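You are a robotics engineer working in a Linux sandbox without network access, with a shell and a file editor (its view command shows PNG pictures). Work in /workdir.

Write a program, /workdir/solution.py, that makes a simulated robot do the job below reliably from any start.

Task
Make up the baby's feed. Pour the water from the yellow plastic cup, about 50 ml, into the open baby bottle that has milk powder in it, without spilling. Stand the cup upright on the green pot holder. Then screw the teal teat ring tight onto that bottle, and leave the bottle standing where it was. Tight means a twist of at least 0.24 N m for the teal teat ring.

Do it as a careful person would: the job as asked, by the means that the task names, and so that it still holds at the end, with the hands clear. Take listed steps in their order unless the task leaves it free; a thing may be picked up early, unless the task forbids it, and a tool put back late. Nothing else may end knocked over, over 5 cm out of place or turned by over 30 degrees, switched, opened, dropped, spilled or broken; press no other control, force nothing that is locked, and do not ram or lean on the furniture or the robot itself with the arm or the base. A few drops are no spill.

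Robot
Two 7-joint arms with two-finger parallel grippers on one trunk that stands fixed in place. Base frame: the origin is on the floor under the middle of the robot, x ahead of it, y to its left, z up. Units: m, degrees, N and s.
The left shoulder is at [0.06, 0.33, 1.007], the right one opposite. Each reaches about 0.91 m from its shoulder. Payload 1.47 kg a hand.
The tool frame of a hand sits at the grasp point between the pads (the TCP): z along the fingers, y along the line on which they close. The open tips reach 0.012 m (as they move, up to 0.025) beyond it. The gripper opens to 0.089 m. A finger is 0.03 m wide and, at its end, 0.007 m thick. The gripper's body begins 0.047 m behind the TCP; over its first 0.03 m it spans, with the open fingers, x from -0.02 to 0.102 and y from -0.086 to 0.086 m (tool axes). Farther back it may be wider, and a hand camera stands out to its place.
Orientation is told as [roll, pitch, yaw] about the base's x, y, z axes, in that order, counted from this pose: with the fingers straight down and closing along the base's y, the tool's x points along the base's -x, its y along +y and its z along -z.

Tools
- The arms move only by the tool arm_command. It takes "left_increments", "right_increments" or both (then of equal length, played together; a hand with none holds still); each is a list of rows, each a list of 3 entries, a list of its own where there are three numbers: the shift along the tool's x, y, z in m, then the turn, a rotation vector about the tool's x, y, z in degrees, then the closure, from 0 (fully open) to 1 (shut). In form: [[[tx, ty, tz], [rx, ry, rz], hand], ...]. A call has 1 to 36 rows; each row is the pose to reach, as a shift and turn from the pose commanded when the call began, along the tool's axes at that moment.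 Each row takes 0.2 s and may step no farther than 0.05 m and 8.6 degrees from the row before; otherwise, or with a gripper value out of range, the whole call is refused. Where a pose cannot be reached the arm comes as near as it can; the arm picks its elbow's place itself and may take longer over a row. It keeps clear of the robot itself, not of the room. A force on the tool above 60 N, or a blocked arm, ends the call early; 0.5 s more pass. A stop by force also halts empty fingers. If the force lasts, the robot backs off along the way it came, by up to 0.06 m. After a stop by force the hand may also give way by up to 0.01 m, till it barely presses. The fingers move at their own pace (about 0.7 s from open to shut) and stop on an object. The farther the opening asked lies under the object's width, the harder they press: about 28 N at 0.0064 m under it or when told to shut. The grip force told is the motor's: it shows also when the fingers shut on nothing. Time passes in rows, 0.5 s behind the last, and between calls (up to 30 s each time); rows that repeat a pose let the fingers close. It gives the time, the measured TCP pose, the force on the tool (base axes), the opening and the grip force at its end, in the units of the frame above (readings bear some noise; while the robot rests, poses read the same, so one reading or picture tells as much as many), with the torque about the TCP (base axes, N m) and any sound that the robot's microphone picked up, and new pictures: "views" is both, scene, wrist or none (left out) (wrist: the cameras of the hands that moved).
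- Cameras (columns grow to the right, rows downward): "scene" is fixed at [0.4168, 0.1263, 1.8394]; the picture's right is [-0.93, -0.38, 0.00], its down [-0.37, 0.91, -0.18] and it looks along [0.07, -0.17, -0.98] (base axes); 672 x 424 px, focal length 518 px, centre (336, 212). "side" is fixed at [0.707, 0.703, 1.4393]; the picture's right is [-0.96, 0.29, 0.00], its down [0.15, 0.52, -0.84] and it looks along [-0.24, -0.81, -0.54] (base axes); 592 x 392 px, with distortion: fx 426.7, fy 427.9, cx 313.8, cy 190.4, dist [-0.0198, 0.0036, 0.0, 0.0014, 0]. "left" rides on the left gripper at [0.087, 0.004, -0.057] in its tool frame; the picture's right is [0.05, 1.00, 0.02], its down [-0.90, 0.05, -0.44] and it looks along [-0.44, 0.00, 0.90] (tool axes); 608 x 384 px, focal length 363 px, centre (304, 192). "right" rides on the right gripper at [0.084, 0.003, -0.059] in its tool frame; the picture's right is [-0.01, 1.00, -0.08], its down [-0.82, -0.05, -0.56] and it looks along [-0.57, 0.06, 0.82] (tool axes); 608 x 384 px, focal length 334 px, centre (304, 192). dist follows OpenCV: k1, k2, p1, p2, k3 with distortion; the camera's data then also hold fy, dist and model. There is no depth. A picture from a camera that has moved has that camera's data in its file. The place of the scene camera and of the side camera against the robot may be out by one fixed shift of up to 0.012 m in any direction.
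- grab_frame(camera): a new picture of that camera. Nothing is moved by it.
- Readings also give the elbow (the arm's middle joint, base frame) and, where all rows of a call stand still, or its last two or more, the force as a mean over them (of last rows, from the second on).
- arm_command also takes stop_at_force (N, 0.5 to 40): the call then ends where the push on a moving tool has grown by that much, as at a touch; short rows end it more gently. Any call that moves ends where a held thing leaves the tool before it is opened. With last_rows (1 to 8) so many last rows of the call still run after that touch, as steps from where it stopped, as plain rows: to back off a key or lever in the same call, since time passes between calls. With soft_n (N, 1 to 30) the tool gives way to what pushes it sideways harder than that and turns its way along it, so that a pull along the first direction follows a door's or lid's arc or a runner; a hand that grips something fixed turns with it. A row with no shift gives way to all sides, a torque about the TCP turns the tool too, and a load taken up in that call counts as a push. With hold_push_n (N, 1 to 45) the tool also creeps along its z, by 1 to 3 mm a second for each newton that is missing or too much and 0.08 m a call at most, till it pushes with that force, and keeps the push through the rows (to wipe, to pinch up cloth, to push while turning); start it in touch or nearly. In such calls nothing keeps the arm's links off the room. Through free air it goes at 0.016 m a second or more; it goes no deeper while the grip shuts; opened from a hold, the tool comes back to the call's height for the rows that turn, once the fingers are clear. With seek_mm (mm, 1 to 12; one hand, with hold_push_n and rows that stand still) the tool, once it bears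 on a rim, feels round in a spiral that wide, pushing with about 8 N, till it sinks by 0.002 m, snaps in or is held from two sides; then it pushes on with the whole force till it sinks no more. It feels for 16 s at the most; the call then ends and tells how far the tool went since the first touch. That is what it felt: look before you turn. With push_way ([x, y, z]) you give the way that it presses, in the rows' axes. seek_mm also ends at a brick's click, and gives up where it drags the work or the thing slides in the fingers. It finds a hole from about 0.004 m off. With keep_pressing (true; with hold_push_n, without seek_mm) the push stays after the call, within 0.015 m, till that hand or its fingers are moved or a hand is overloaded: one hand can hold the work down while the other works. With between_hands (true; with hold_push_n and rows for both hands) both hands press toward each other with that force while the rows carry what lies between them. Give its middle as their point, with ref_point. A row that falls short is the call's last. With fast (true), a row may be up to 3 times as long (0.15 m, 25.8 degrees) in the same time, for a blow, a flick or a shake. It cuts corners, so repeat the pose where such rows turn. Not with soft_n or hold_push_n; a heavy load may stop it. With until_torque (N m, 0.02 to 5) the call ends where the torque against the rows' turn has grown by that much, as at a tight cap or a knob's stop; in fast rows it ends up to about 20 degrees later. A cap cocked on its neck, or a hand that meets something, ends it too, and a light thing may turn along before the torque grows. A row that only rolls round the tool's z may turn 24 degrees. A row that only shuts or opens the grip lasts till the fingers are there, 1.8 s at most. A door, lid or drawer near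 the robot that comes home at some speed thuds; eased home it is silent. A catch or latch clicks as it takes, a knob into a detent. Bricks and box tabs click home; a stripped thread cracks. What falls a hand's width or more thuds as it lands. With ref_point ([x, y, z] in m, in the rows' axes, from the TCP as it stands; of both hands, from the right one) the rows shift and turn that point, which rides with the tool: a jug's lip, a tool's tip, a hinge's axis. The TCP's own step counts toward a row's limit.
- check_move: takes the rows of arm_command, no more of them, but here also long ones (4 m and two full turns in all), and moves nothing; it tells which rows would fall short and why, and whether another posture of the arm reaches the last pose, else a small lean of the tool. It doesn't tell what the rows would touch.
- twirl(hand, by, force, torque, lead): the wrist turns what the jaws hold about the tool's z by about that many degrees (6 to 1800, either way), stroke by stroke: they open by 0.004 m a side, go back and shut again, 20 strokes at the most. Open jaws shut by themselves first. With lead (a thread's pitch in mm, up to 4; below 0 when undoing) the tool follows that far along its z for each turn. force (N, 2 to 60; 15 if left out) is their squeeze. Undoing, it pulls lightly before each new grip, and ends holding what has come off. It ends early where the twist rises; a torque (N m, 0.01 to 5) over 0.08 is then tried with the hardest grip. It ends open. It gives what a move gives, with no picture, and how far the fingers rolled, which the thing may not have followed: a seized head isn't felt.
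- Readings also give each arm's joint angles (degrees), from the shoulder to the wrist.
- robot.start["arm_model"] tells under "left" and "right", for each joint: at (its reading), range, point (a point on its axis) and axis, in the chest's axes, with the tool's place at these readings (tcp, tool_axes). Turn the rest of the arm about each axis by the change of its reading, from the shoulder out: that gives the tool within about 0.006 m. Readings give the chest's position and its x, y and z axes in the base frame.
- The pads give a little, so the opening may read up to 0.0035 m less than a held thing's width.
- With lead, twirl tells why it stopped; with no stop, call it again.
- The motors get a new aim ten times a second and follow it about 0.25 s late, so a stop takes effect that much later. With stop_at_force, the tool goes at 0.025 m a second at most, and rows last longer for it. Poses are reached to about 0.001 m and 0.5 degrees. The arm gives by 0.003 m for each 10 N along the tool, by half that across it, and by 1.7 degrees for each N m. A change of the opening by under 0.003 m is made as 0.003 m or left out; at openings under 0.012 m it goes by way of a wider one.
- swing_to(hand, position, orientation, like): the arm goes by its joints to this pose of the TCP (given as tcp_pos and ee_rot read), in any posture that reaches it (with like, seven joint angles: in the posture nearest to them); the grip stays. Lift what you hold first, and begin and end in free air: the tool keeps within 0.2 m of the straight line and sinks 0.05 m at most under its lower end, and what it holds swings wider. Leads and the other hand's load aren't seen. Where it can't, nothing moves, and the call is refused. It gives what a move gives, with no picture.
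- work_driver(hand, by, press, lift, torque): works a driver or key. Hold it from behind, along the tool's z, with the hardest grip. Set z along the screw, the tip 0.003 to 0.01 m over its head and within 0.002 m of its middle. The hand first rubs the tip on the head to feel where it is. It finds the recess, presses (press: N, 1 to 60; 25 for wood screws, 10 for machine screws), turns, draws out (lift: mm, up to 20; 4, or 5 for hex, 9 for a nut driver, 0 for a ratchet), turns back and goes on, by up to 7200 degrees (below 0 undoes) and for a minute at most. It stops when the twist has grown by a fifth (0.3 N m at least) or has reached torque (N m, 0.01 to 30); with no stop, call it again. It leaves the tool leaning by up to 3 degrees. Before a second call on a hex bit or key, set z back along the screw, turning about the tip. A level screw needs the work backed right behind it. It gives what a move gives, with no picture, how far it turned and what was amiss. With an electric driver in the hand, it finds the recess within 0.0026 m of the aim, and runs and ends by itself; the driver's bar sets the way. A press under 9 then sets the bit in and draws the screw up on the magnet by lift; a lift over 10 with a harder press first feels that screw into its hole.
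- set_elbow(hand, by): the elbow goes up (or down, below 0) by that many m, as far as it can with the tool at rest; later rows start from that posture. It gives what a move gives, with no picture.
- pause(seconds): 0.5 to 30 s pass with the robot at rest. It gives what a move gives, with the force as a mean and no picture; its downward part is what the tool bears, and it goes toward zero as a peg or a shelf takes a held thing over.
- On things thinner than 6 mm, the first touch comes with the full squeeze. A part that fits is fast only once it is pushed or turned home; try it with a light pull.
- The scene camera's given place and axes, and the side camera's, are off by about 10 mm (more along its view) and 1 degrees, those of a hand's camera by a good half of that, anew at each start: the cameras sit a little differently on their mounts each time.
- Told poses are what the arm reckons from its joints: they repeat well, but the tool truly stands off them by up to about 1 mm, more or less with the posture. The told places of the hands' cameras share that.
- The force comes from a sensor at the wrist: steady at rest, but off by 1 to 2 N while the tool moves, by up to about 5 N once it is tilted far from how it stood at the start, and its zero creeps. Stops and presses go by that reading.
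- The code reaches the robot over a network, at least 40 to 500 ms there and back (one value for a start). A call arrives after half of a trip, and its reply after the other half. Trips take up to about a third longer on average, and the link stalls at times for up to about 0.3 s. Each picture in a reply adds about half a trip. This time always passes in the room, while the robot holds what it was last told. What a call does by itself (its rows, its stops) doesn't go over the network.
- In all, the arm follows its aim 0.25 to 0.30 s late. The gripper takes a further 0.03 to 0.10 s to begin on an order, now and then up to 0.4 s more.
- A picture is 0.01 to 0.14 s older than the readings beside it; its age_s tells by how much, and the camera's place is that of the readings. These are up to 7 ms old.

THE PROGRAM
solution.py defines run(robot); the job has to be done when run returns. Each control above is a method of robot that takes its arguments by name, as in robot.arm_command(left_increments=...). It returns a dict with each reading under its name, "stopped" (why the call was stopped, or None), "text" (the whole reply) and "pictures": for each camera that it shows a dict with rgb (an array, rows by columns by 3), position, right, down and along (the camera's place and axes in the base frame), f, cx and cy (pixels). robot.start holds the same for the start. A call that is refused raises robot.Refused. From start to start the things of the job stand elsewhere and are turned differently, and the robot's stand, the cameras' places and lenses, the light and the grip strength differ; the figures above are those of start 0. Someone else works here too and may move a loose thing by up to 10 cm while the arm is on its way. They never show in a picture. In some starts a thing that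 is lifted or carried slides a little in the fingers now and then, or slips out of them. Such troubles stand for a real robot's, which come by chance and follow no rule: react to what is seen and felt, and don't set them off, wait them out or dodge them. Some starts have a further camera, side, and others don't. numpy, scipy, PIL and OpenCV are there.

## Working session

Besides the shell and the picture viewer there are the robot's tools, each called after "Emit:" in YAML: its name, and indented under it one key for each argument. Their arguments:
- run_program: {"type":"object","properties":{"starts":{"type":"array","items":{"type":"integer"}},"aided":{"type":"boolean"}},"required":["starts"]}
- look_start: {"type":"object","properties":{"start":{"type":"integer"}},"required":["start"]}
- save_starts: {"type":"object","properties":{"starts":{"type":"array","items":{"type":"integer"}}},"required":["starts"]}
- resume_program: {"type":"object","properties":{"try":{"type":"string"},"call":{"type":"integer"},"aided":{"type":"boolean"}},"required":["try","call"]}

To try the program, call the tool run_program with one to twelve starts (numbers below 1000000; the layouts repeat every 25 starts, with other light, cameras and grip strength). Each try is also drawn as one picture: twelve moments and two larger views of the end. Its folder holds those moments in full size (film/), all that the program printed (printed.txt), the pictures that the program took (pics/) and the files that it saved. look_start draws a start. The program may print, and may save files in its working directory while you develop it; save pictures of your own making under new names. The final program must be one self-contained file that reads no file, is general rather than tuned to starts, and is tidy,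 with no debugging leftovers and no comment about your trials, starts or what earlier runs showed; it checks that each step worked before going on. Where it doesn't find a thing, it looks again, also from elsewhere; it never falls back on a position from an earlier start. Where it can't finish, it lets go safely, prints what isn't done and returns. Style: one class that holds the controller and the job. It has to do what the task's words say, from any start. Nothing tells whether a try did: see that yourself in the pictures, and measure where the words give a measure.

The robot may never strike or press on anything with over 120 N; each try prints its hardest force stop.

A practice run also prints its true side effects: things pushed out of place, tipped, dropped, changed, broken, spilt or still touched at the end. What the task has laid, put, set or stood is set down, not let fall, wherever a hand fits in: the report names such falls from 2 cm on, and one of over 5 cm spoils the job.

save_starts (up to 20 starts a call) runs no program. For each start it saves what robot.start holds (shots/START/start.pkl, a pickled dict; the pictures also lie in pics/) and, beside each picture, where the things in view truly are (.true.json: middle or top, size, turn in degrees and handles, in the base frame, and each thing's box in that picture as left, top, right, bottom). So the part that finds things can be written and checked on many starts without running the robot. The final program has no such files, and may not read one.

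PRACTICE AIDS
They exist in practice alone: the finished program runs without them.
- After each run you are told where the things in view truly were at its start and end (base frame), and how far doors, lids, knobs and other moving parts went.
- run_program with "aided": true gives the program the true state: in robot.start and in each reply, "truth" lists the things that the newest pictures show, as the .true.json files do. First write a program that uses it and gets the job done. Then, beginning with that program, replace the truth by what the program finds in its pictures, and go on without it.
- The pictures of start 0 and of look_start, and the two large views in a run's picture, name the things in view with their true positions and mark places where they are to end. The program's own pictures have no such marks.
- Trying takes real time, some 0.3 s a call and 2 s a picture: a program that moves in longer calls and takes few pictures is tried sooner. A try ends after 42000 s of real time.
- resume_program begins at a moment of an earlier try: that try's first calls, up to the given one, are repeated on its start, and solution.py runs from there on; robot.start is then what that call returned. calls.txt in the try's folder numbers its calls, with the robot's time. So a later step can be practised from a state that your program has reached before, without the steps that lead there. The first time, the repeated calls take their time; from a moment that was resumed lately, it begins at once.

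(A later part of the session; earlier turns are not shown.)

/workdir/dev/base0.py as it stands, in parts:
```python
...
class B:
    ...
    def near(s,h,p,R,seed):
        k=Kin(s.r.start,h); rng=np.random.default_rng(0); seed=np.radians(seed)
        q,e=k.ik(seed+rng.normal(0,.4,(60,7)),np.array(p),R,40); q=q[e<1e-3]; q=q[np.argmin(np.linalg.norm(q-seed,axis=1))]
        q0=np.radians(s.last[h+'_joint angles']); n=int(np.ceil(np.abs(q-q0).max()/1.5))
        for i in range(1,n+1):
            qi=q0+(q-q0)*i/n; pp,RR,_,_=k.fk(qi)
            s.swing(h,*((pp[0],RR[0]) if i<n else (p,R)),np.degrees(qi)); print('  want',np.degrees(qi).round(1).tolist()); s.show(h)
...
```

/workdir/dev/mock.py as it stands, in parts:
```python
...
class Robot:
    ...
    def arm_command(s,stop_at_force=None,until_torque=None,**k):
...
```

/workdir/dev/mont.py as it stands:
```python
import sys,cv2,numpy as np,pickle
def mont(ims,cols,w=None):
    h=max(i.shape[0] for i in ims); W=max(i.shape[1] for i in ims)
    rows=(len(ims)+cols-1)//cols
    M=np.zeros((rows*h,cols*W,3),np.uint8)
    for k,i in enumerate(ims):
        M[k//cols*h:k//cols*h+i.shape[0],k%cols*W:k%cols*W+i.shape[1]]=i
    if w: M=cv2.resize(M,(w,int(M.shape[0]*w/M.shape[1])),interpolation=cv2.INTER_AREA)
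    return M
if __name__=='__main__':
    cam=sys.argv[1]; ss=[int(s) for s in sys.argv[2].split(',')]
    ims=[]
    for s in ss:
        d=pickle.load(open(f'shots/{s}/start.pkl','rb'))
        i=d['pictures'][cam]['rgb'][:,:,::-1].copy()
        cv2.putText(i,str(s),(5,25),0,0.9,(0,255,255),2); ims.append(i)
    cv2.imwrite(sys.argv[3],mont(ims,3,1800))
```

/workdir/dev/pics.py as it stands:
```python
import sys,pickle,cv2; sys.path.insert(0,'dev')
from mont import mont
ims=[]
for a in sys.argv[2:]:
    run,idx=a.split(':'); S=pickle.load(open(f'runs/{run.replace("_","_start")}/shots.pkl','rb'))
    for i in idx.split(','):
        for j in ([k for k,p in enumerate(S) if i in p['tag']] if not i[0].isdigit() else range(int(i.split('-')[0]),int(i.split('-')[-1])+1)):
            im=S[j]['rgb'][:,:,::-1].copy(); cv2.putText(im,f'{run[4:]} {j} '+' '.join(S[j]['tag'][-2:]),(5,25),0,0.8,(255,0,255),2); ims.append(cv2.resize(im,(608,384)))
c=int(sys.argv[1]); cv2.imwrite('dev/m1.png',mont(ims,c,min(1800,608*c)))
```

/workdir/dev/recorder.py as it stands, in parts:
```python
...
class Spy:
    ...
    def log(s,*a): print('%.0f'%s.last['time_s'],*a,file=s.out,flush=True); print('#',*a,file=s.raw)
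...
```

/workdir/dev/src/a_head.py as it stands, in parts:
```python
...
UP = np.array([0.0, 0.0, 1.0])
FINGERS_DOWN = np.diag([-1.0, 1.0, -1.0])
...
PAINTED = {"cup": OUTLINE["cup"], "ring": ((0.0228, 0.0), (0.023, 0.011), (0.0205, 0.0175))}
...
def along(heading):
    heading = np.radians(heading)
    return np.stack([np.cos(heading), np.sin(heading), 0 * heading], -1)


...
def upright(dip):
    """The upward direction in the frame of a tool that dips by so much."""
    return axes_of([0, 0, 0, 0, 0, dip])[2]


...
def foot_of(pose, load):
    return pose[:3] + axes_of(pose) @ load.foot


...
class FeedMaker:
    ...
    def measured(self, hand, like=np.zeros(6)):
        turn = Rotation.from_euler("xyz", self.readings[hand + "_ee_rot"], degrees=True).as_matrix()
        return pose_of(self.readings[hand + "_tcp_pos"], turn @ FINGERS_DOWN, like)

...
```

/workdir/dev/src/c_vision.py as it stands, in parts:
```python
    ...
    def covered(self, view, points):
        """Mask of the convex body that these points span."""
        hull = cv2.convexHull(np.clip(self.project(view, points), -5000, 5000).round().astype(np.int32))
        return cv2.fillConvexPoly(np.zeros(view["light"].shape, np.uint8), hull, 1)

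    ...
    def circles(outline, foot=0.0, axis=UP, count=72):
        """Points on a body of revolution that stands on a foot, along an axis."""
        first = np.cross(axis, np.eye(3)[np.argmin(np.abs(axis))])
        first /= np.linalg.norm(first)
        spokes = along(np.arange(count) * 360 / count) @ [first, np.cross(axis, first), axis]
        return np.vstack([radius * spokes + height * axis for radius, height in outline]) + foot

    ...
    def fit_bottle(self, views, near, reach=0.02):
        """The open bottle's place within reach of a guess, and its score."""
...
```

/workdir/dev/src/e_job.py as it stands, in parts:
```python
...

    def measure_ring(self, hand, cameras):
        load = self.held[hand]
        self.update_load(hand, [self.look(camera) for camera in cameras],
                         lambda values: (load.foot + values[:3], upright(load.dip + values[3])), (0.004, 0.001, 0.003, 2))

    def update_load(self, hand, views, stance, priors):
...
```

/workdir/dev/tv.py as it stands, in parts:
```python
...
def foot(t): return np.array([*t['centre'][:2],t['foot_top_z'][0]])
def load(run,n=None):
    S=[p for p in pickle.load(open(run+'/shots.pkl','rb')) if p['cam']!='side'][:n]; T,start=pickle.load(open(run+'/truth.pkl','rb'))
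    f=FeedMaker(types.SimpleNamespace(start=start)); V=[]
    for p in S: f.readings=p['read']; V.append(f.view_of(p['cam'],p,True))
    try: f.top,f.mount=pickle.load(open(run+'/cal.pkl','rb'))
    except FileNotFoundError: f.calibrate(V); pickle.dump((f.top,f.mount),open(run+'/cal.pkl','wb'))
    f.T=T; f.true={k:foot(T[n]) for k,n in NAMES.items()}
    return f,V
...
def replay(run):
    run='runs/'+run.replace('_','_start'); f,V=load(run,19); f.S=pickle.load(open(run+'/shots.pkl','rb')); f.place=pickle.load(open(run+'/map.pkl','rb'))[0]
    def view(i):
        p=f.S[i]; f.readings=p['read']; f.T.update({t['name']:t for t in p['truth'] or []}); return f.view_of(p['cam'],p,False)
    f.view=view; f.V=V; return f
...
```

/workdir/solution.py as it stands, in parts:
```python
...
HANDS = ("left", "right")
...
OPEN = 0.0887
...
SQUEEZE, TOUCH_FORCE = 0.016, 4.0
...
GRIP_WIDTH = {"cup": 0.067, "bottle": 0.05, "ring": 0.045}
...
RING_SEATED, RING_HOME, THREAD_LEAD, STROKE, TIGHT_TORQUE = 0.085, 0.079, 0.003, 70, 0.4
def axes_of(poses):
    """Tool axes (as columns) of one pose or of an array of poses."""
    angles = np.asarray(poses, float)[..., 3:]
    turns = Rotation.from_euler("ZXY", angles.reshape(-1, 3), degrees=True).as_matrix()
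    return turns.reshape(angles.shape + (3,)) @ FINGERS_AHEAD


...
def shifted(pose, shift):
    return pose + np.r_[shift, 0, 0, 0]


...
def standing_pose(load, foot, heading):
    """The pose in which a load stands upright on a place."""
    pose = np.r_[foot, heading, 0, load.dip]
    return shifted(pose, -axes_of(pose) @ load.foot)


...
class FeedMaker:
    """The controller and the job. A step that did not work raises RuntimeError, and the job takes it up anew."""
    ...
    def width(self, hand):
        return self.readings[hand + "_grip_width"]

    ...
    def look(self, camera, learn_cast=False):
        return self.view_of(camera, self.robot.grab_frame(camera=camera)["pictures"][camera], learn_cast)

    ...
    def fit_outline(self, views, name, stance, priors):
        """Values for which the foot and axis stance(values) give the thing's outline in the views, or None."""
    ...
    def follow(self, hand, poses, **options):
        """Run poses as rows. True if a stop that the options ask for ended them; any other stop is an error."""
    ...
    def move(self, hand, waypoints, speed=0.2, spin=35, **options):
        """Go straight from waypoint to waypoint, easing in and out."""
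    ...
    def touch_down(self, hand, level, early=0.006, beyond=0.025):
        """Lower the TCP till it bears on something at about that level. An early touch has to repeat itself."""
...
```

View /workdir/dev/m1.png

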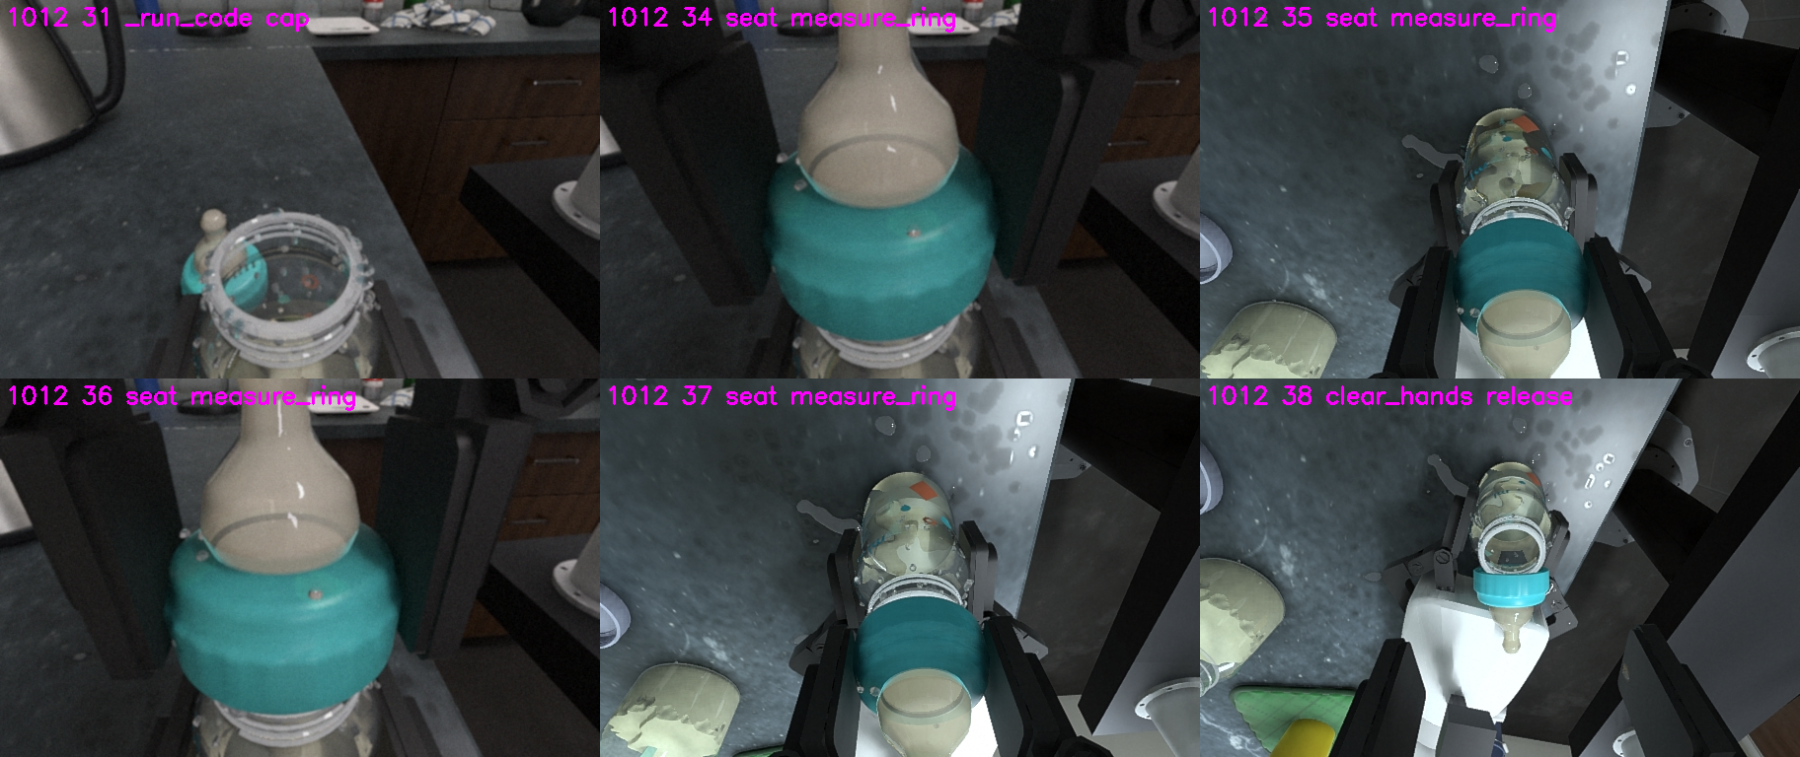

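View /workdir/runs/017_start1012/film.png

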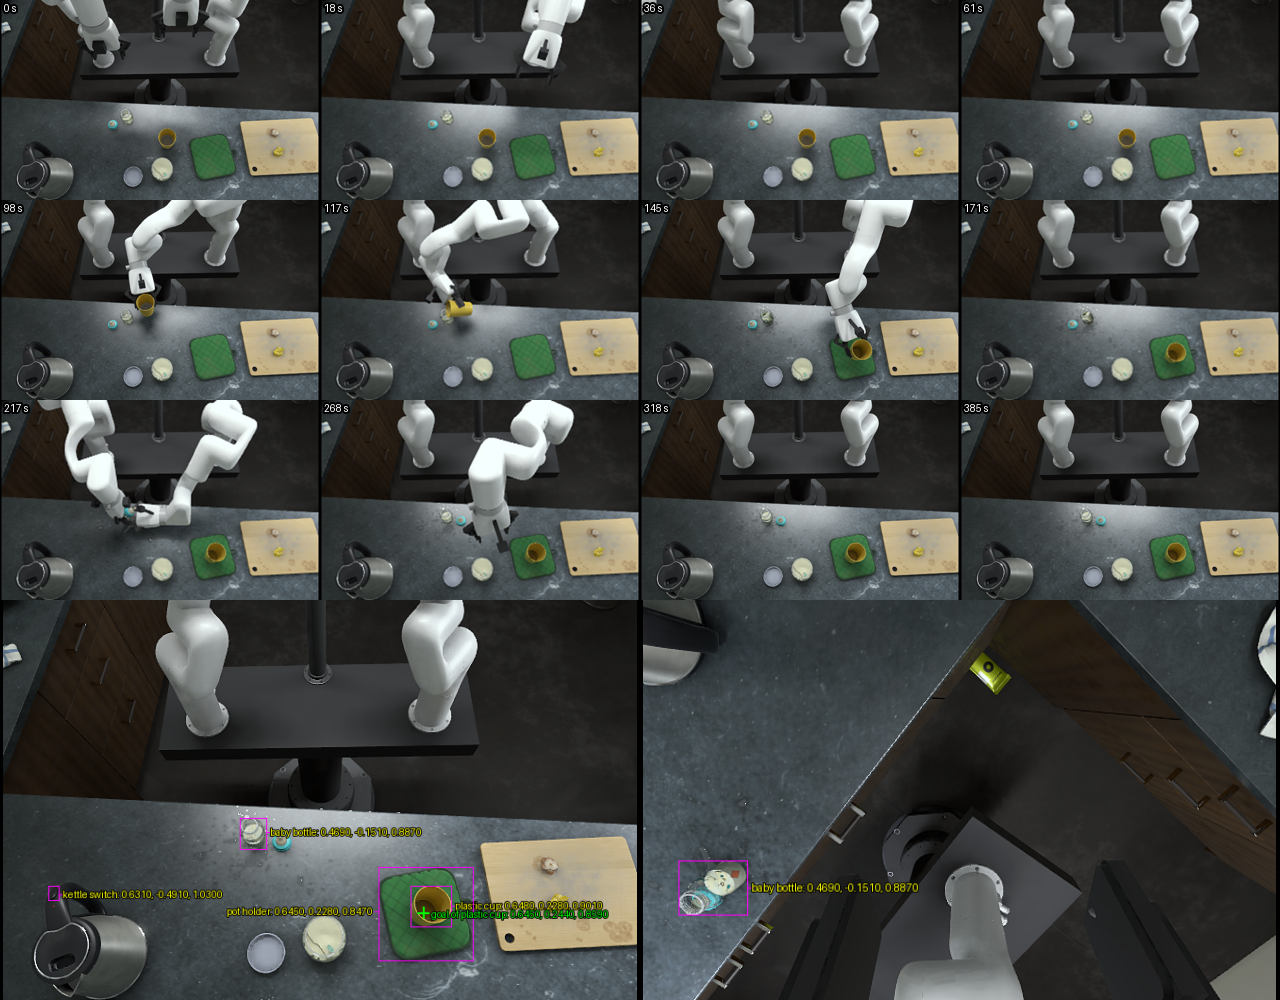

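```bash
cd /workdir && cat dev/tv.py && python - <<'E'
import pickle,glob
for r in sorted(glob.glob('runs/01[57]_*/truth.pkl')):
    T,_=pickle.load(open(r,'rb'))
    print(r[5:18],[T[n]['size'] for n in('plastic cup','baby bottle','teal teat ring','pot holder') if n in T])
print(T['baby bottle'])
for s in (1000,1009,1011,1012,1014,1015):
    print(s); 
    for l in open(f'runs/017_start{s}/log.txt'):
        if 'ring' in l or 'touch' in l or 'screw' in l or 'refit bottle' in l: print('  ',l.rstrip()[:150]) if s in(1009,1011,1014) else 0
E
```

```text
import sys,pickle,glob,types,time; sys.path.insert(0,'dev')
from mont import mont
import numpy as np
np.set_printoptions(precision=1,suppress=True,linewidth=220)
exec(''.join(open(f).read() for f in sorted(glob.glob('dev/src/*.py'))))
MAT_HEIGHT=0.012
if not hasattr(FeedMaker,'body'): FeedMaker.body=lambda s,h,q,w:(s.forward(h,q)[2],np.full(7,.08))
NAMES={'cup':'plastic cup','bottle':'baby bottle','ring':'teal teat ring','jar':'milk powder jar','mat':'pot holder'}
def foot(t): return np.array([*t['centre'][:2],t['foot_top_z'][0]])
def load(run,n=None):
    S=[p for p in pickle.load(open(run+'/shots.pkl','rb')) if p['cam']!='side'][:n]; T,start=pickle.load(open(run+'/truth.pkl','rb'))
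    f=FeedMaker(types.SimpleNamespace(start=start)); V=[]
    for p in S: f.readings=p['read']; V.append(f.view_of(p['cam'],p,True))
    try: f.top,f.mount=pickle.load(open(run+'/cal.pkl','rb'))
    except FileNotFoundError: f.calibrate(V); pickle.dump((f.top,f.mount),open(run+'/cal.pkl','wb'))
    f.T=T; f.true={k:foot(T[n]) for k,n in NAMES.items()}
    return f,V
RUNS=sorted(glob.glob('runs/015_*'))+[f'runs/012_start{i}' for i in(13,17,18,20)]
def loadmap(run):
    T,start=pickle.load(open(run+'/truth.pkl','rb')); f=FeedMaker(types.SimpleNamespace(start=start))
    f.top,f.mount=pickle.load(open(run+'/cal.pkl','rb')); f.place,f.distances,f.from_edge=pickle.load(open(run+'/map.pkl','rb'))
    f.readings=dict(start,**{h+'_joint angles':np.degrees(PARKED) for h in HANDS}); f.T=T
    return f
def why(f,hand,q,path,opening,**kw):
    "first reason for which a single path fails"
    path=np.array(path)
    for leg in range(1,len(path)):
        for t in np.linspace(0,1,12)[1:]:
            pose=path[leg-1]+(path[leg]-path[leg-1])*t; r,e=f.inverse(hand,q,pose,4); d=np.degrees(r[0]); g=f.clearance(hand,r,opening,**kw)[0]
            lo,hi=np.degrees(f.arms[hand]['range']); lo[3],hi[3]=ELBOW_RANGE; m=np.minimum(d-lo,hi-d)
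            if e[0]>.002 or g<.004 or m.min()<3:
                c,ra=f.body(hand,r,opening,kw.get('load')); ig=list(kw.get('ignore',()))+([kw['load'].name] if kw.get('load') else []); gg=(f.room(c,ig)-ra)[0,:-2]
                return None,'leg%d %.1f e%.0f gap%.0f(room %.0f sph%d) J%d=%d'%(leg,t,e[0]*1e3,g*1e3,gg.min()*1e3,gg.argmin(),m.argmin()+1,d[m.argmin()])
            q=r
    return q,'ok %s'%np.degrees(q[0]).astype(int).tolist()
def replay(run):
    run='runs/'+run.replace('_','_start'); f,V=load(run,19); f.S=pickle.load(open(run+'/shots.pkl','rb')); f.place=pickle.load(open(run+'/map.pkl','rb'))[0]
    def view(i):
        p=f.S[i]; f.readings=p['read']; f.T.update({t['name']:t for t in p['truth'] or []}); return f.view_of(p['cam'],p,False)
    f.view=view; f.V=V; return f
def overlay(f,v,name,foot,axis):
    im=np.clip(v['rgb'],0,255).astype(np.uint8)[:,:,::-1].copy(); P=f.project(v,f.circles(PAINTED[name],foot,axis))
    for u in P: cv2.circle(im,tuple(np.clip(u,-999,999).round().astype(int)),1,(0,0,255),-1)
    for u in f.edge_pixels(v,name,foot,axis,.007):
        cv2.circle(im,tuple(u.round().astype(int)),1,(255,0,0),-1)
    cv2.drawContours(im,cv2.findContours(v['clear'].astype(np.uint8),1,1)[0],-1,(0,255,0)); return im
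015_start1000 [[0.074, 0.072, 0.1], [0.053, 0.053, 0.092], [0.046, 0.046, 0.054], [0.179, 0.198, 0.012]]
015_start1001 [[0.074, 0.072, 0.1], [0.053, 0.053, 0.092], [0.046, 0.046, 0.054], [0.181, 0.2, 0.012]]
015_start1002 [[0.074, 0.072, 0.1], [0.053, 0.053, 0.092], [0.046, 0.046, 0.054], [0.177, 0.196, 0.012]]
015_start1003 [[0.074, 0.072, 0.1], [0.053, 0.053, 0.092], [0.046, 0.046, 0.054], [0.176, 0.194, 0.012]]
015_start1004 [[0.074, 0.072, 0.1], [0.053, 0.053, 0.092], [0.046, 0.046, 0.054], [0.17, 0.188, 0.011]]
015_start1005 [[0.074, 0.072, 0.1], [0.053, 0.053, 0.092], [0.046, 0.046, 0.054], [0.171, 0.19, 0.011]]
015_start1006 [[0.074, 0.072, 0.1], [0.053, 0.053, 0.092], [0.046, 0.046, 0.054], [0.181, 0.201, 0.012]]
015_start1007 [[0.074, 0.072, 0.1], [0.053, 0.053, 0.092], [0.046, 0.046, 0.054], [0.17, 0.188, 0.011]]
015_start1008 [[0.074, 0.072, 0.1], [0.053, 0.053, 0.092], [0.046, 0.046, 0.054], [0.182, 0.201, 0.012]]
015_start1009 [[0.074, 0.072, 0.1], [0.053, 0.053, 0.092], [0.046, 0.046, 0.054], [0.175, 0.194, 0.012]]
015_start1010 [[0.074, 0.072, 0.1], [0.053, 0.053, 0.092], [0.046, 0.046, 0.054], [0.181, 0.2, 0.012]]
015_start1024 [[0.074, 0.072, 0.1], [0.053, 0.053, 0.092], [0.046, 0.046, 0.054], [0.175, 0.193, 0.012]]
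017_start1000 [[0.074, 0.072, 0.1], [0.053, 0.053, 0.092], [0.046, 0.046, 0.054], [0.179, 0.198, 0.012]]
017_start1009 [[0.074, 0.072, 0.1], [0.053, 0.053, 0.092], [0.046, 0.046, 0.054], [0.175, 0.194, 0.012]]
017_start1011 [[0.074, 0.072, 0.1], [0.053, 0.053, 0.092], [0.046, 0.046, 0.054], [0.181, 0.201, 0.012]]
017_start1012 [[0.074, 0.072, 0.1], [0.053, 0.053, 0.092], [0.046, 0.046, 0.054], [0.175, 0.193, 0.012]]
017_start1014 [[0.074, 0.072, 0.1], [0.053, 0.053, 0.092], [0.046, 0.046, 0.054], [0.18, 0.199, 0.012]]
017_start1015 [[0.074, 0.072, 0.1], [0.053, 0.053, 0.092], [0.046, 0.046, 0.054], [0.168, 0.186, 0.011]]
{'name': 'baby bottle', 'centre': [0.821, 0.093, 0.897], 'size': [0.053, 0.053, 0.092], 'yaw': 50.0, 'tilt': 0, 'foot_top_z': [0.851, 0.943]}
1000
1009
   60   map_obstacles top 0.8580 0.859 mat [788 265] [-3.8  1.4] cup [519  63] [ 0.2 -0.5] bottle [812 -97] [ 0.1 -0.9] jar [675  85] [-3.  1.] ring [ 65
   84   refit bottle pic 19 [1.  0.6] err [ 1.2 -0.3] q0.81
   102   touch_down 0.3
   107   refit bottle pic 20 [-0.1  0.5] err [-0.1  0.5] q0.79
   131   refit bottle pic 23 [-0.9  0.1] err [-1.   0.6] q0.64
   198   touch_down -1.9
   218   refit bottle pic 32 [-0.3 -2.5] err [-1.3 -1.9] q0.79
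   223   refit bottle pic 33 [-0.4  0.1] err [-1.7 -1.8] q0.81
   223 grasp call 113 pic 34 ring right 1.8 [ 4.4  0.  90. ] [19 34  0 82  0 62 14]
   231   refit ring pic 34 [-0.1  0.5] err [-0.5  0.2] q0.97
   243   update_load ring [-0.5 -0.  25.2] dip89.9 q0.9 w45.6 err [-0.5  0.8 -0.9] tilt 0.2/0
   245   update_load ring [ 0.8  0.1 24.1] dip91.1 q0.9 w45.6 err [ 0.2  0.  -0.6] tilt 1.4/0
   249   touch_down 7.3
   250   update_load ring [ 0.8  0.1 24.5] dip90.6 q0.9 w45.6 err [-0.4  0.3 -0. ] tilt 0.8/2
   254   touch_down 7.2
   255   update_load ring [ 1.2  0.1 23.8] dip90.6 q0.9 w45.6 err [ 0.3 -0.6 -0.6] tilt 0.4/1
   258   touch_down 1.1
   258 screw call 139 pic 42
   381   screw [-0.05, -0.01, 0.41] None
   396   refit bottle pic 43 [-0.4 -0. ] err [-0.1 -0.8] q1.00
   410   refit bottle pic 44 [1.4 1.3] err [1.2 0.5] q1.00
   425   touch_down -0.1
   430   refit bottle pic 45 [0.1 0.7] err [1.3 0.7] q1.00
1011
   59   map_obstacles top 0.8404 0.84 mat [625 222] [-9.4 -0. ] cup [495 -15] [-0.5 -0.3] bottle [ 573 -157] [-0.3 -0.6] jar [675 -29] [ 0. -3.] ring [ 6
   98   refit bottle pic 21 [0.3 0.5] err [-0.1 -0.1] q0.68
   157   touch_down -2.9
   177   refit bottle pic 30 [-2.5  0.1] err [-2.6 -0. ] q0.65
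   182   refit bottle pic 31 [ 1.5 -0.2] err [-1.1 -1.2] q0.75
   182 grasp call 93 pic 32 ring right 1.5 [-22.6   0.   90. ] [  7  21   0 105   0  52  30]
   188   refit ring pic 32 [0.8 1.2] err [-0.8 -0.3] q1.00
   198   update_load ring [-0.1  0.5 25.5] dip89.9 q0.9 w44.8 err [-0.5 -0.2  0.4] tilt 0.0/0
   200   update_load ring [-0.5 -0.5 26. ] dip91.4 q0.7 w44.8 err [-1.3 -0.  -0.7] tilt 1.5/0
   203   touch_down -0.4
   203 screw call 106 pic 36
   328   screw [0.06, 0.0, 0.42] None
   340   refit bottle pic 37 [1.8 0.9] err [0.7 0.6] q1.00
1012
1014
   59   map_obstacles top 0.8513 0.853 mat [606 284] [-0.7 -3.9] cup [416  33] [0.3 0.5] bottle [815 -41] [0.3 0.3] jar [610  85] [-2.  3.] ring [ 441 -2
   96   refit bottle pic 19 [ 1.  -0.2] err [1.3 0.1] q0.81
   115   touch_down 0.2
   120   refit bottle pic 20 [-0.4  0.1] err [1.6 0.1] q0.82
   153   refit bottle pic 23 [-2.2  0.3] err [-0.6  0.4] q0.69
   212   touch_down 1.4
   234   refit bottle pic 32 [3.1 2. ] err [2.5 2.4] q0.70
   239   refit bottle pic 33 [-1.3  1.4] err [2.2 1.8] q0.79
   239 grasp call 110 pic 34 ring left 1.9 [-84.3   0.   90. ] [ 54  41   0  72   0  65 -29]
   248   refit ring pic 34 [0.4 1.2] err [0.6 0.7] q1.00
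   261   update_load ring [-0.2  0.4 25.1] dip89.9 q0.9 w45.6 err [-0.6 -0.3 -2.4] tilt 0.2/0
   262   update_load ring [ 1.6  0.3 23.7] dip90.5 q0.7 w45.6 err [ 0.5  0.2 -0.7] tilt 0.4/0
   266   touch_down 7.8
   267   update_load ring [ 1.5  0.6 23.5] dip91.3 q0.7 w45.6 err [ 0.2  0.7 -0.5] tilt 0.9/0
   271   touch_down 7.9
   272   update_load ring [ 1.7  0.7 23.8] dip91.2 q0.7 w45.6 err [ 0.9  0.1 -0.6] tilt 0.4/1
   277   touch_down 1.0
   277 screw call 137 pic 42
   404   screw [0.02, 0.0, 0.41] None
   416   refit bottle pic 43 [-2.  -1.5] err [1.2 0.3] q1.00
   431   refit bottle pic 44 [-0.1 -0.2] err [1.1 0.1] q0.99
   449   touch_down 0.2
   454   refit bottle pic 45 [0.1 1.6] err [0.4 0.9] q1.00
1015
```

```bash
cd /workdir && python dev/pics.py 3 017_1015:56,58-60 017_1000:31,33-35 017_1012:33 && echo ok
```

```text
ok
```

View /workdir/dev/m1.png

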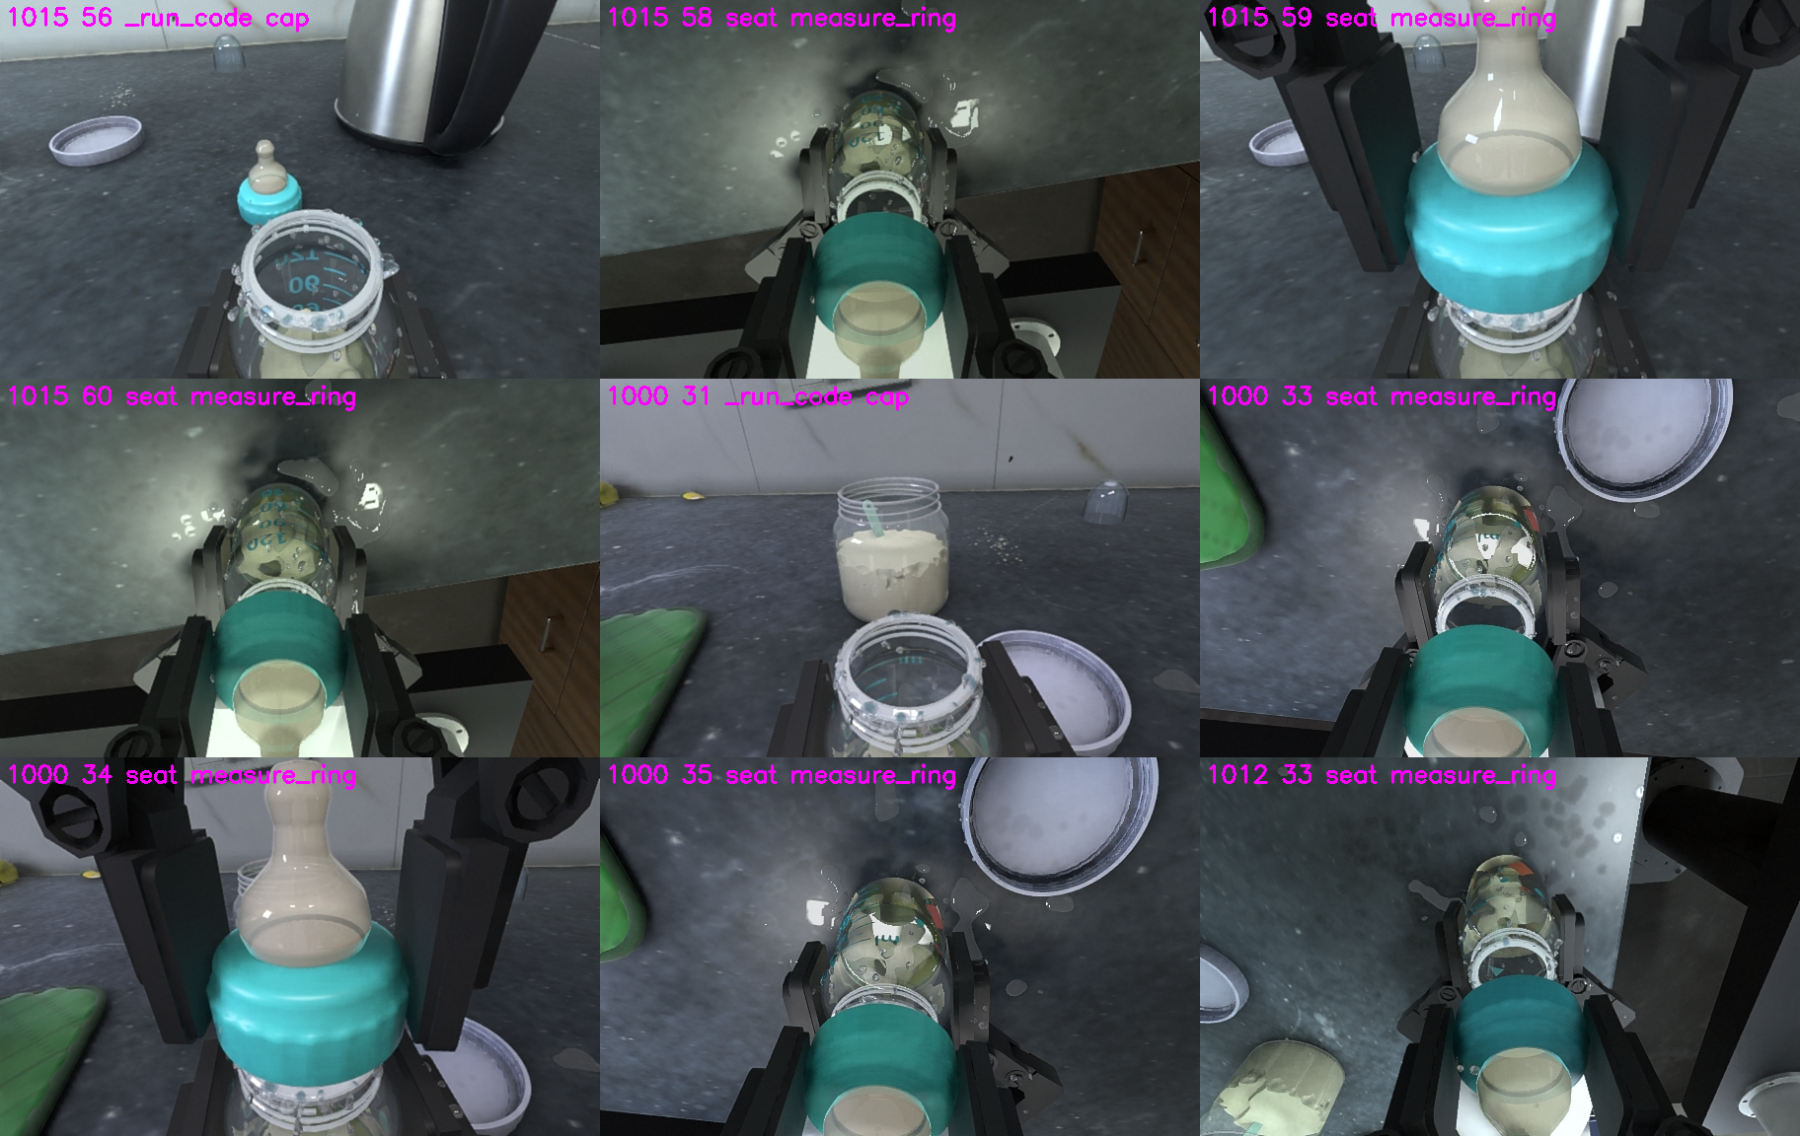

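```bash
cd /workdir && cat > dev/tseat.py <<'E'
exec(open('dev/tv.py').read())
import re
for run in ['017_1000','017_1009','017_1011','017_1012','017_1014','017_1015']:
    f=replay(run); S=f.S
    hov=[i for i,p in enumerate(S) if p['tag'][-1]=='measure_ring' and S[i-1]['tag'][-1]!='measure_ring']
    raw=open('runs/'+run.replace('_','_start')+'/raw.txt').read().split('# seat call')[1:]
    for i,txt in zip(hov,raw):
        vh=f.view(i-2); tb=foot(f.T['baby bottle']); near=np.r_[tb[:2],f.top]
        hd=f.measured(vh['camera'])[3]; A=np.array([along(hd),along(hd+90),UP])
        v=f.view(i); h=v['camera']; P=f.measured(h)
        f.held[h]=SimpleNamespace(name='ring',foot=np.array([0,0,.025]),dip=90); L=f.held[h]
        f.update_load(h,[v],lambda x:(L.foot+x[:3],upright(L.dip+x[3])),(0.004,0.001,0.0005,.2))
        v['clear']*=1-f.covered(v,f.circles(PAINTED['ring'],foot_of(P,L)))
        out=[]
        for vv in (vh,v): p,q=f.fit_bottle([vv],near,.008); out+=[A@(p-near)*1e3,'%.2f'%q]
        best=max(((f.fit_bottle([vh,v],near+dz*UP,.005)) for dz in np.arange(-.003,.004,.0005)),key=lambda r:r[1])
        print(run,'top err %.1f'%((f.top-tb[2])*1e3),'ring',L.foot*1e3,'holder',*out[:2],'own',*out[2:],'3d',A@(best[0]-near)*1e3,'%.2f'%best[1])
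        lines=txt.split('\n')
        for k,l in enumerate(lines):
            if 'screw call' in l: break
            if 'touch_down' in l:
                pos,rot=[np.array(eval(x)) for x in re.findall(r'\[[^\]]*\]',lines[k-1])[:2]]
                ft=pos+Rotation.from_euler('xyz',rot,degrees=True).as_matrix()@FINGERS_DOWN@L.foot
                if np.linalg.norm(ft[:2]-near[:2])<.02: print('     touch',A@(ft-near)*1e3)
E
python dev/tseat.py 2>&1 | grep -v -i warn
```

```text
017_1000 top err 0.8 ring [ 0.4  0.  25.1] holder [ 0.6 -1.5  0. ] 0.84 own [-2.5  0.   0. ] 0.61 3d [-1.2 -0.8  1.5] 0.83
     touch [ 1.2 -0.7 91.5]
     touch [ 1.6 -1.3 91.6]
     touch [-2.  -0.4 85.7]
017_1009 top err -1.0 ring [-0.4 -0.  25. ] holder [ 1.6 -1.9  0. ] 0.81 own [ 5.4 -1.   0. ] 0.62 3d [-0.6 -1.   2. ] 0.81
     touch [ 0.3 -1.5 91.5]
     touch [ 2.3 -1.7 91.7]
     touch [-1.  -1.3 84.9]
017_1011 top err 0.4 ring [ 0.3  0.5 25.1] holder [-1.4 -0.8  0. ] 0.75 own [-1.9  0.3 -0. ] 0.65 3d [-1.5  0.2  0.5] 0.78
     touch [-0.6 -1.2 85.6]
017_1012 top err 0.7 ring [ 0.6  1.  25.1] holder [ 0.  -1.3  0. ] 0.69 own [-0.9 -0.1  0. ] 0.64 3d [-0.3 -1.1  0.5] 0.77
     touch [-0.6 -1.2 93.9]
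     touch [ 0.3 -0.9 87.6]
017_1014 top err -1.7 ring [-0.1  0.4 25. ] holder [2.8 0.6 0. ] 0.79 own [-0.6 -0.1  0. ] 0.68 3d [0.  0.4 1.5] 0.77
     touch [ 0.8  0.3 91.5]
     touch [ 3.3  0.7 91.4]
     touch [-0.6  0.1 84.7]
017_1015 top err -0.2 ring [-0.3 -0.3 25. ] holder [1.9 1.  0. ] 0.80 own [-0.6  0.   0. ] 0.57 3d [-0.3  0.6  1.5] 0.77
     touch [ 1.6  0.5 91.7]
     touch [ 3.   0.8 91.9]
     touch [-1.4  0.3 90.8]
     touch [ 1.4  2.8 92.4]
     touch [ 0.7 -1.4 92.1]
017_1015 top err -0.2 ring [-0.7 -0.2 25. ] holder [2.3 1.3 0. ] 0.78 own [-1.9 -0.1  0. ] 0.54 3d [-0.2  0.4  2. ] 0.80
     touch [ 1.6  1.4 91.5]
     touch [ 3.6  0.7 91.5]
     touch [-0.5  1.  84.1]
```

```bash
cd /workdir && cat dev/build.sh && grep -n "seat call" runs/017_start1011/log.txt && sed -n 104,109p runs/017_start1011/calls.txt | cut -c1-150 && cat dev/src/*.py > solution.py && cat >> solution.py <<'E'

import pickle, warnings
warnings.simplefilter('ignore')
np.set_printoptions(precision=1, suppress=True, linewidth=250)
def run(robot):
    d='/workdir/runs/017_start1011/'
    now=robot.start; start=pickle.load(open(d+'truth.pkl','rb'))[1]
    f=FeedMaker(SimpleNamespace(start=start)); f.robot=robot; f.readings=now
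    f.aim={h:f.measured(h) for h in HANDS}
    f.top,f.mount=pickle.load(open(d+'cal.pkl','rb')); f.place,f.distances,f.from_edge=pickle.load(open(d+'map.pkl','rb'))
    h='right'; ax=axes_of(f.aim[h]); hd=np.degrees(np.arctan2(ax[1,0],ax[0,0])); f.aim[h][3:]=hd,0,90
    f.opening[h]=GRIP_WIDTH['ring']-SQUEEZE
    f.look(h,True)
    L=f.held[h]=SimpleNamespace(name='ring',foot=np.array([.0003,.0005,.025]),dip=90)
    B=np.array([.573,-.156,f.top])-.001*along(hd)
    def ring():
        v=f.look(h); P=f.measured(h)
        x=f.fit_outline([v],'ring',lambda x:(P[:3]+axes_of(P)@(L.foot+x[:3]),axes_of(P)@upright(90+x[3])),np.array((.004,.001,.003,5)))
        print('   ring',None if x is None else x*[1e3,1e3,1e3,1],'w',f.width(h))
    def at(): return (foot_of(f.measured(h),L)-B)@np.array([along(hd),along(hd+90),UP]).T*1e3
    ring()
    for off in [(0,0),(3,0),(-3,0),(0,3),(-2.5,-2.5)]:
        o=(off[0]*along(hd)+off[1]*along(hd+90))/1e3
        f.move(h,[standing_pose(L,B+o+.097*UP,hd)],.04)
        f.touch_down(h,f.top+RING_SEATED+.025,.02,.008); print(off,'touch',at())
        if off==(0,0) and at()[2]<88:
            for a in (0,180,90,270):
                c=standing_pose(L,B+.0875*UP,hd); f.move(h,[c],.02)
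                f.follow(h,np.linspace(c,shifted(c,.004*along(hd+a)),17)[1:],stop_at_force=2.5); print('  side',a,at(),f.readings[h+'_force'],bool(f.readings['stopped']))
            f.move(h,[c],.02)
        else:
            t=f.readings['time_s']
            f.readings=r=robot.arm_command(right_increments=[[[0,0,0],[0,0,0],1-f.opening[h]/OPEN]]*3,hold_push_n=4,seek_mm=5)
            print('  seek',at(),r['time_s']-t,r['stopped'],r[h+'_force'],[l for l in r['text'].split('\n') if not l.startswith(('left','right','chest','time'))])
            f.aim[h][:3]=f.measured(h)[:3]
        ring()
        f.move(h,[shifted(f.aim[h],.012*UP)],.03); print('  up',at(),(f.measured(h)-f.aim[h])[:3]*1e3)
        f.aim[h][:3]=f.measured(h)[:3]
E
```

```text
cd /workdir; cat dev/src/*.py > solution.py; [ "$1" = final ] || cat dev/recorder.py >> solution.py; python -m py_compile solution.py; wc -l solution.py
22:198 seat call 100 pic 33
104 199.9 s grab_frame
105 200.9 s arm_command
106 203.3 s arm_command
107 204.3 s arm_command
108 206.4 s arm_command
109 207.5 s pause
```

Emit:
resume_program:
  try: "017_start1011"
  call: 106
  aided: true

```text
start 1011: the program ran to its end; ended at 255 s after 27 calls; force stops 0; side effects: bottle is still touched; bottle/cap is still touched; picture: runs/018_start1011/film.png
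truly, at the start (base frame, m): plastic cup middle [0.496, -0.015, 0.89], turned 145.0 degrees; baby bottle middle [0.574, -0.157, 0.886], turned 33.0 degrees; pot holder middle [0.635, 0.223, 0.846], turned -83.0 degrees; teal teat ring middle [0.61, -0.257, 0.867], turned -74.0 degrees; milk powder jar middle [0.675, -0.027, 0.887], turned -55.0 degrees
truly, at the end (base frame, m): plastic cup middle [0.632, 0.225, 0.901], turned 117.0 degrees; baby bottle middle [0.574, -0.156, 0.887], turned 31.0 degrees; pot holder middle [0.636, 0.223, 0.846], turned -83.0 degrees; teal teat ring middle [0.573, -0.156, 0.965], turned -31.0 degrees; milk powder jar middle [0.675, -0.027, 0.887], turned -55.0 degrees; measuring scoop middle [0.694, -0.017, 0.881], turned -146.0 degrees; jar lid middle [0.758, -0.156, 0.847], turned -117.0 degrees; kettle switch middle [0.714, -0.409, 1.029], turned to 0.0 degrees (shut 0.0, open 12.0); electric kettle middle [0.793, -0.412, 0.937], turned 178.0 degrees; kettle lid middle [0.821, -0.414, 1.025], turned to -0.0 degrees (shut 0.0, open 80.0); baby bottle hood middle [0.974, -0.246, 0.865], turned -89.0 degrees
truly, parts that move: kettle switch turns from 0 (shut) to 12 (open) degrees: 0 at the start, 0 to 0 on the way, 0 at the end; kettle lid turns from 0 (shut) to 80 (open) degrees: -0 at the start, -0 to -0 on the way, -0 at the end
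   ring [ 0.3 -0.1 -0.2  1.5] w 0.0448
(0, 0) touch [ 0.4 -0.8 92.4]
  seek [ 1.  -1.1 85.6] 3.5 stopped in row 3 (right hand): it sank and bears again, or is held from two sides; the commanded pose is now the measured one [-0.2, -0.5, 0.9] ['the right tool went since the first touch: [0.0006, 0.0, -0.0067]', 'stopped in row 3 (right hand): it sank and bears again, or is held from two sides; the commanded pose is now the measured one']
   ring [ 0.2 -0.4 -0.5  0.7] w 0.0448
  up [ 1.2 -1.1 97.4] [ 0.1  0.  -0.2]
(3, 0) touch [ 3.3  0.2 92.9]
  seek [ 1.7 -1.  86.4] 5.5 stopped in row 3 (right hand): it sank and bears again, or is held from two sides; the commanded pose is now the measured one [-0.4, -0.3, 1.0] ['the right tool went since the first touch: [-0.0014, -0.0018, -0.0064]', 'stopped in row 3 (right hand): it sank and bears again, or is held from two sides; the commanded pose is now the measured one']
   ring [ 0.4 -0.6 -0.   0.1] w 0.0448
  up [ 1.7 -0.1 97.6] [-0.2  0.8 -0.8]
(-3, 0) touch [-2.8 -0.5 92.7]
  seek [-0.4 -2.2 85.9] 10.199999999999989 stopped in row 3 (right hand): it sank and bears again, or is held from two sides; the commanded pose is now the measured one [-0.2, 0.6, 1.0] ['the right tool went since the first touch: [0.0028, -0.0012, -0.0067]', 'stopped in row 3 (right hand): it sank and bears again, or is held from two sides; the commanded pose is now the measured one']
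   ring [ 0.3 -0.8  0.  -0.6] w 0.0444
  up [-0.2 -2.2 97.9] [0.2 0.1 0. ]
(0, 3) touch [-0.2  3.1 92.8]
  seek [-0.3 -1.2 85.9] 6.099999999999994 stopped in row 3 (right hand): it sank and bears again, or is held from two sides; the commanded pose is now the measured one [0.2, -1.5, 1.6] ['the right tool went since the first touch: [0.0007, -0.0045, -0.0069]', 'stopped in row 3 (right hand): it sank and bears again, or is held from two sides; the commanded pose is now the measured one']
   ring [ 0.5 -0.4  0.2  1.3] w 0.0444
  up [-0.3 -1.2 97.5] [-0.1 -0.1 -0.4]
(-2.5, -2.5) touch [-2.3 -2.3 92.7]
  seek [-0.5 -0.8 85.9] 5.0 stopped in row 3 (right hand): it sank and bears again, or is held from two sides; the commanded pose is now the measured one [-0.5, -1.0, 0.8] ['the right tool went since the first touch: [0.0014, 0.0013, -0.0068]', 'stopped in row 3 (right hand): it sank and bears again, or is held from two sides; the commanded pose is now the measured one']
   ring [ 1.2 -0.1  0.2  1.7] w 0.0444
  up [-0.6 -0.9 98.2] [-0.1 -0.1  0.3]
```

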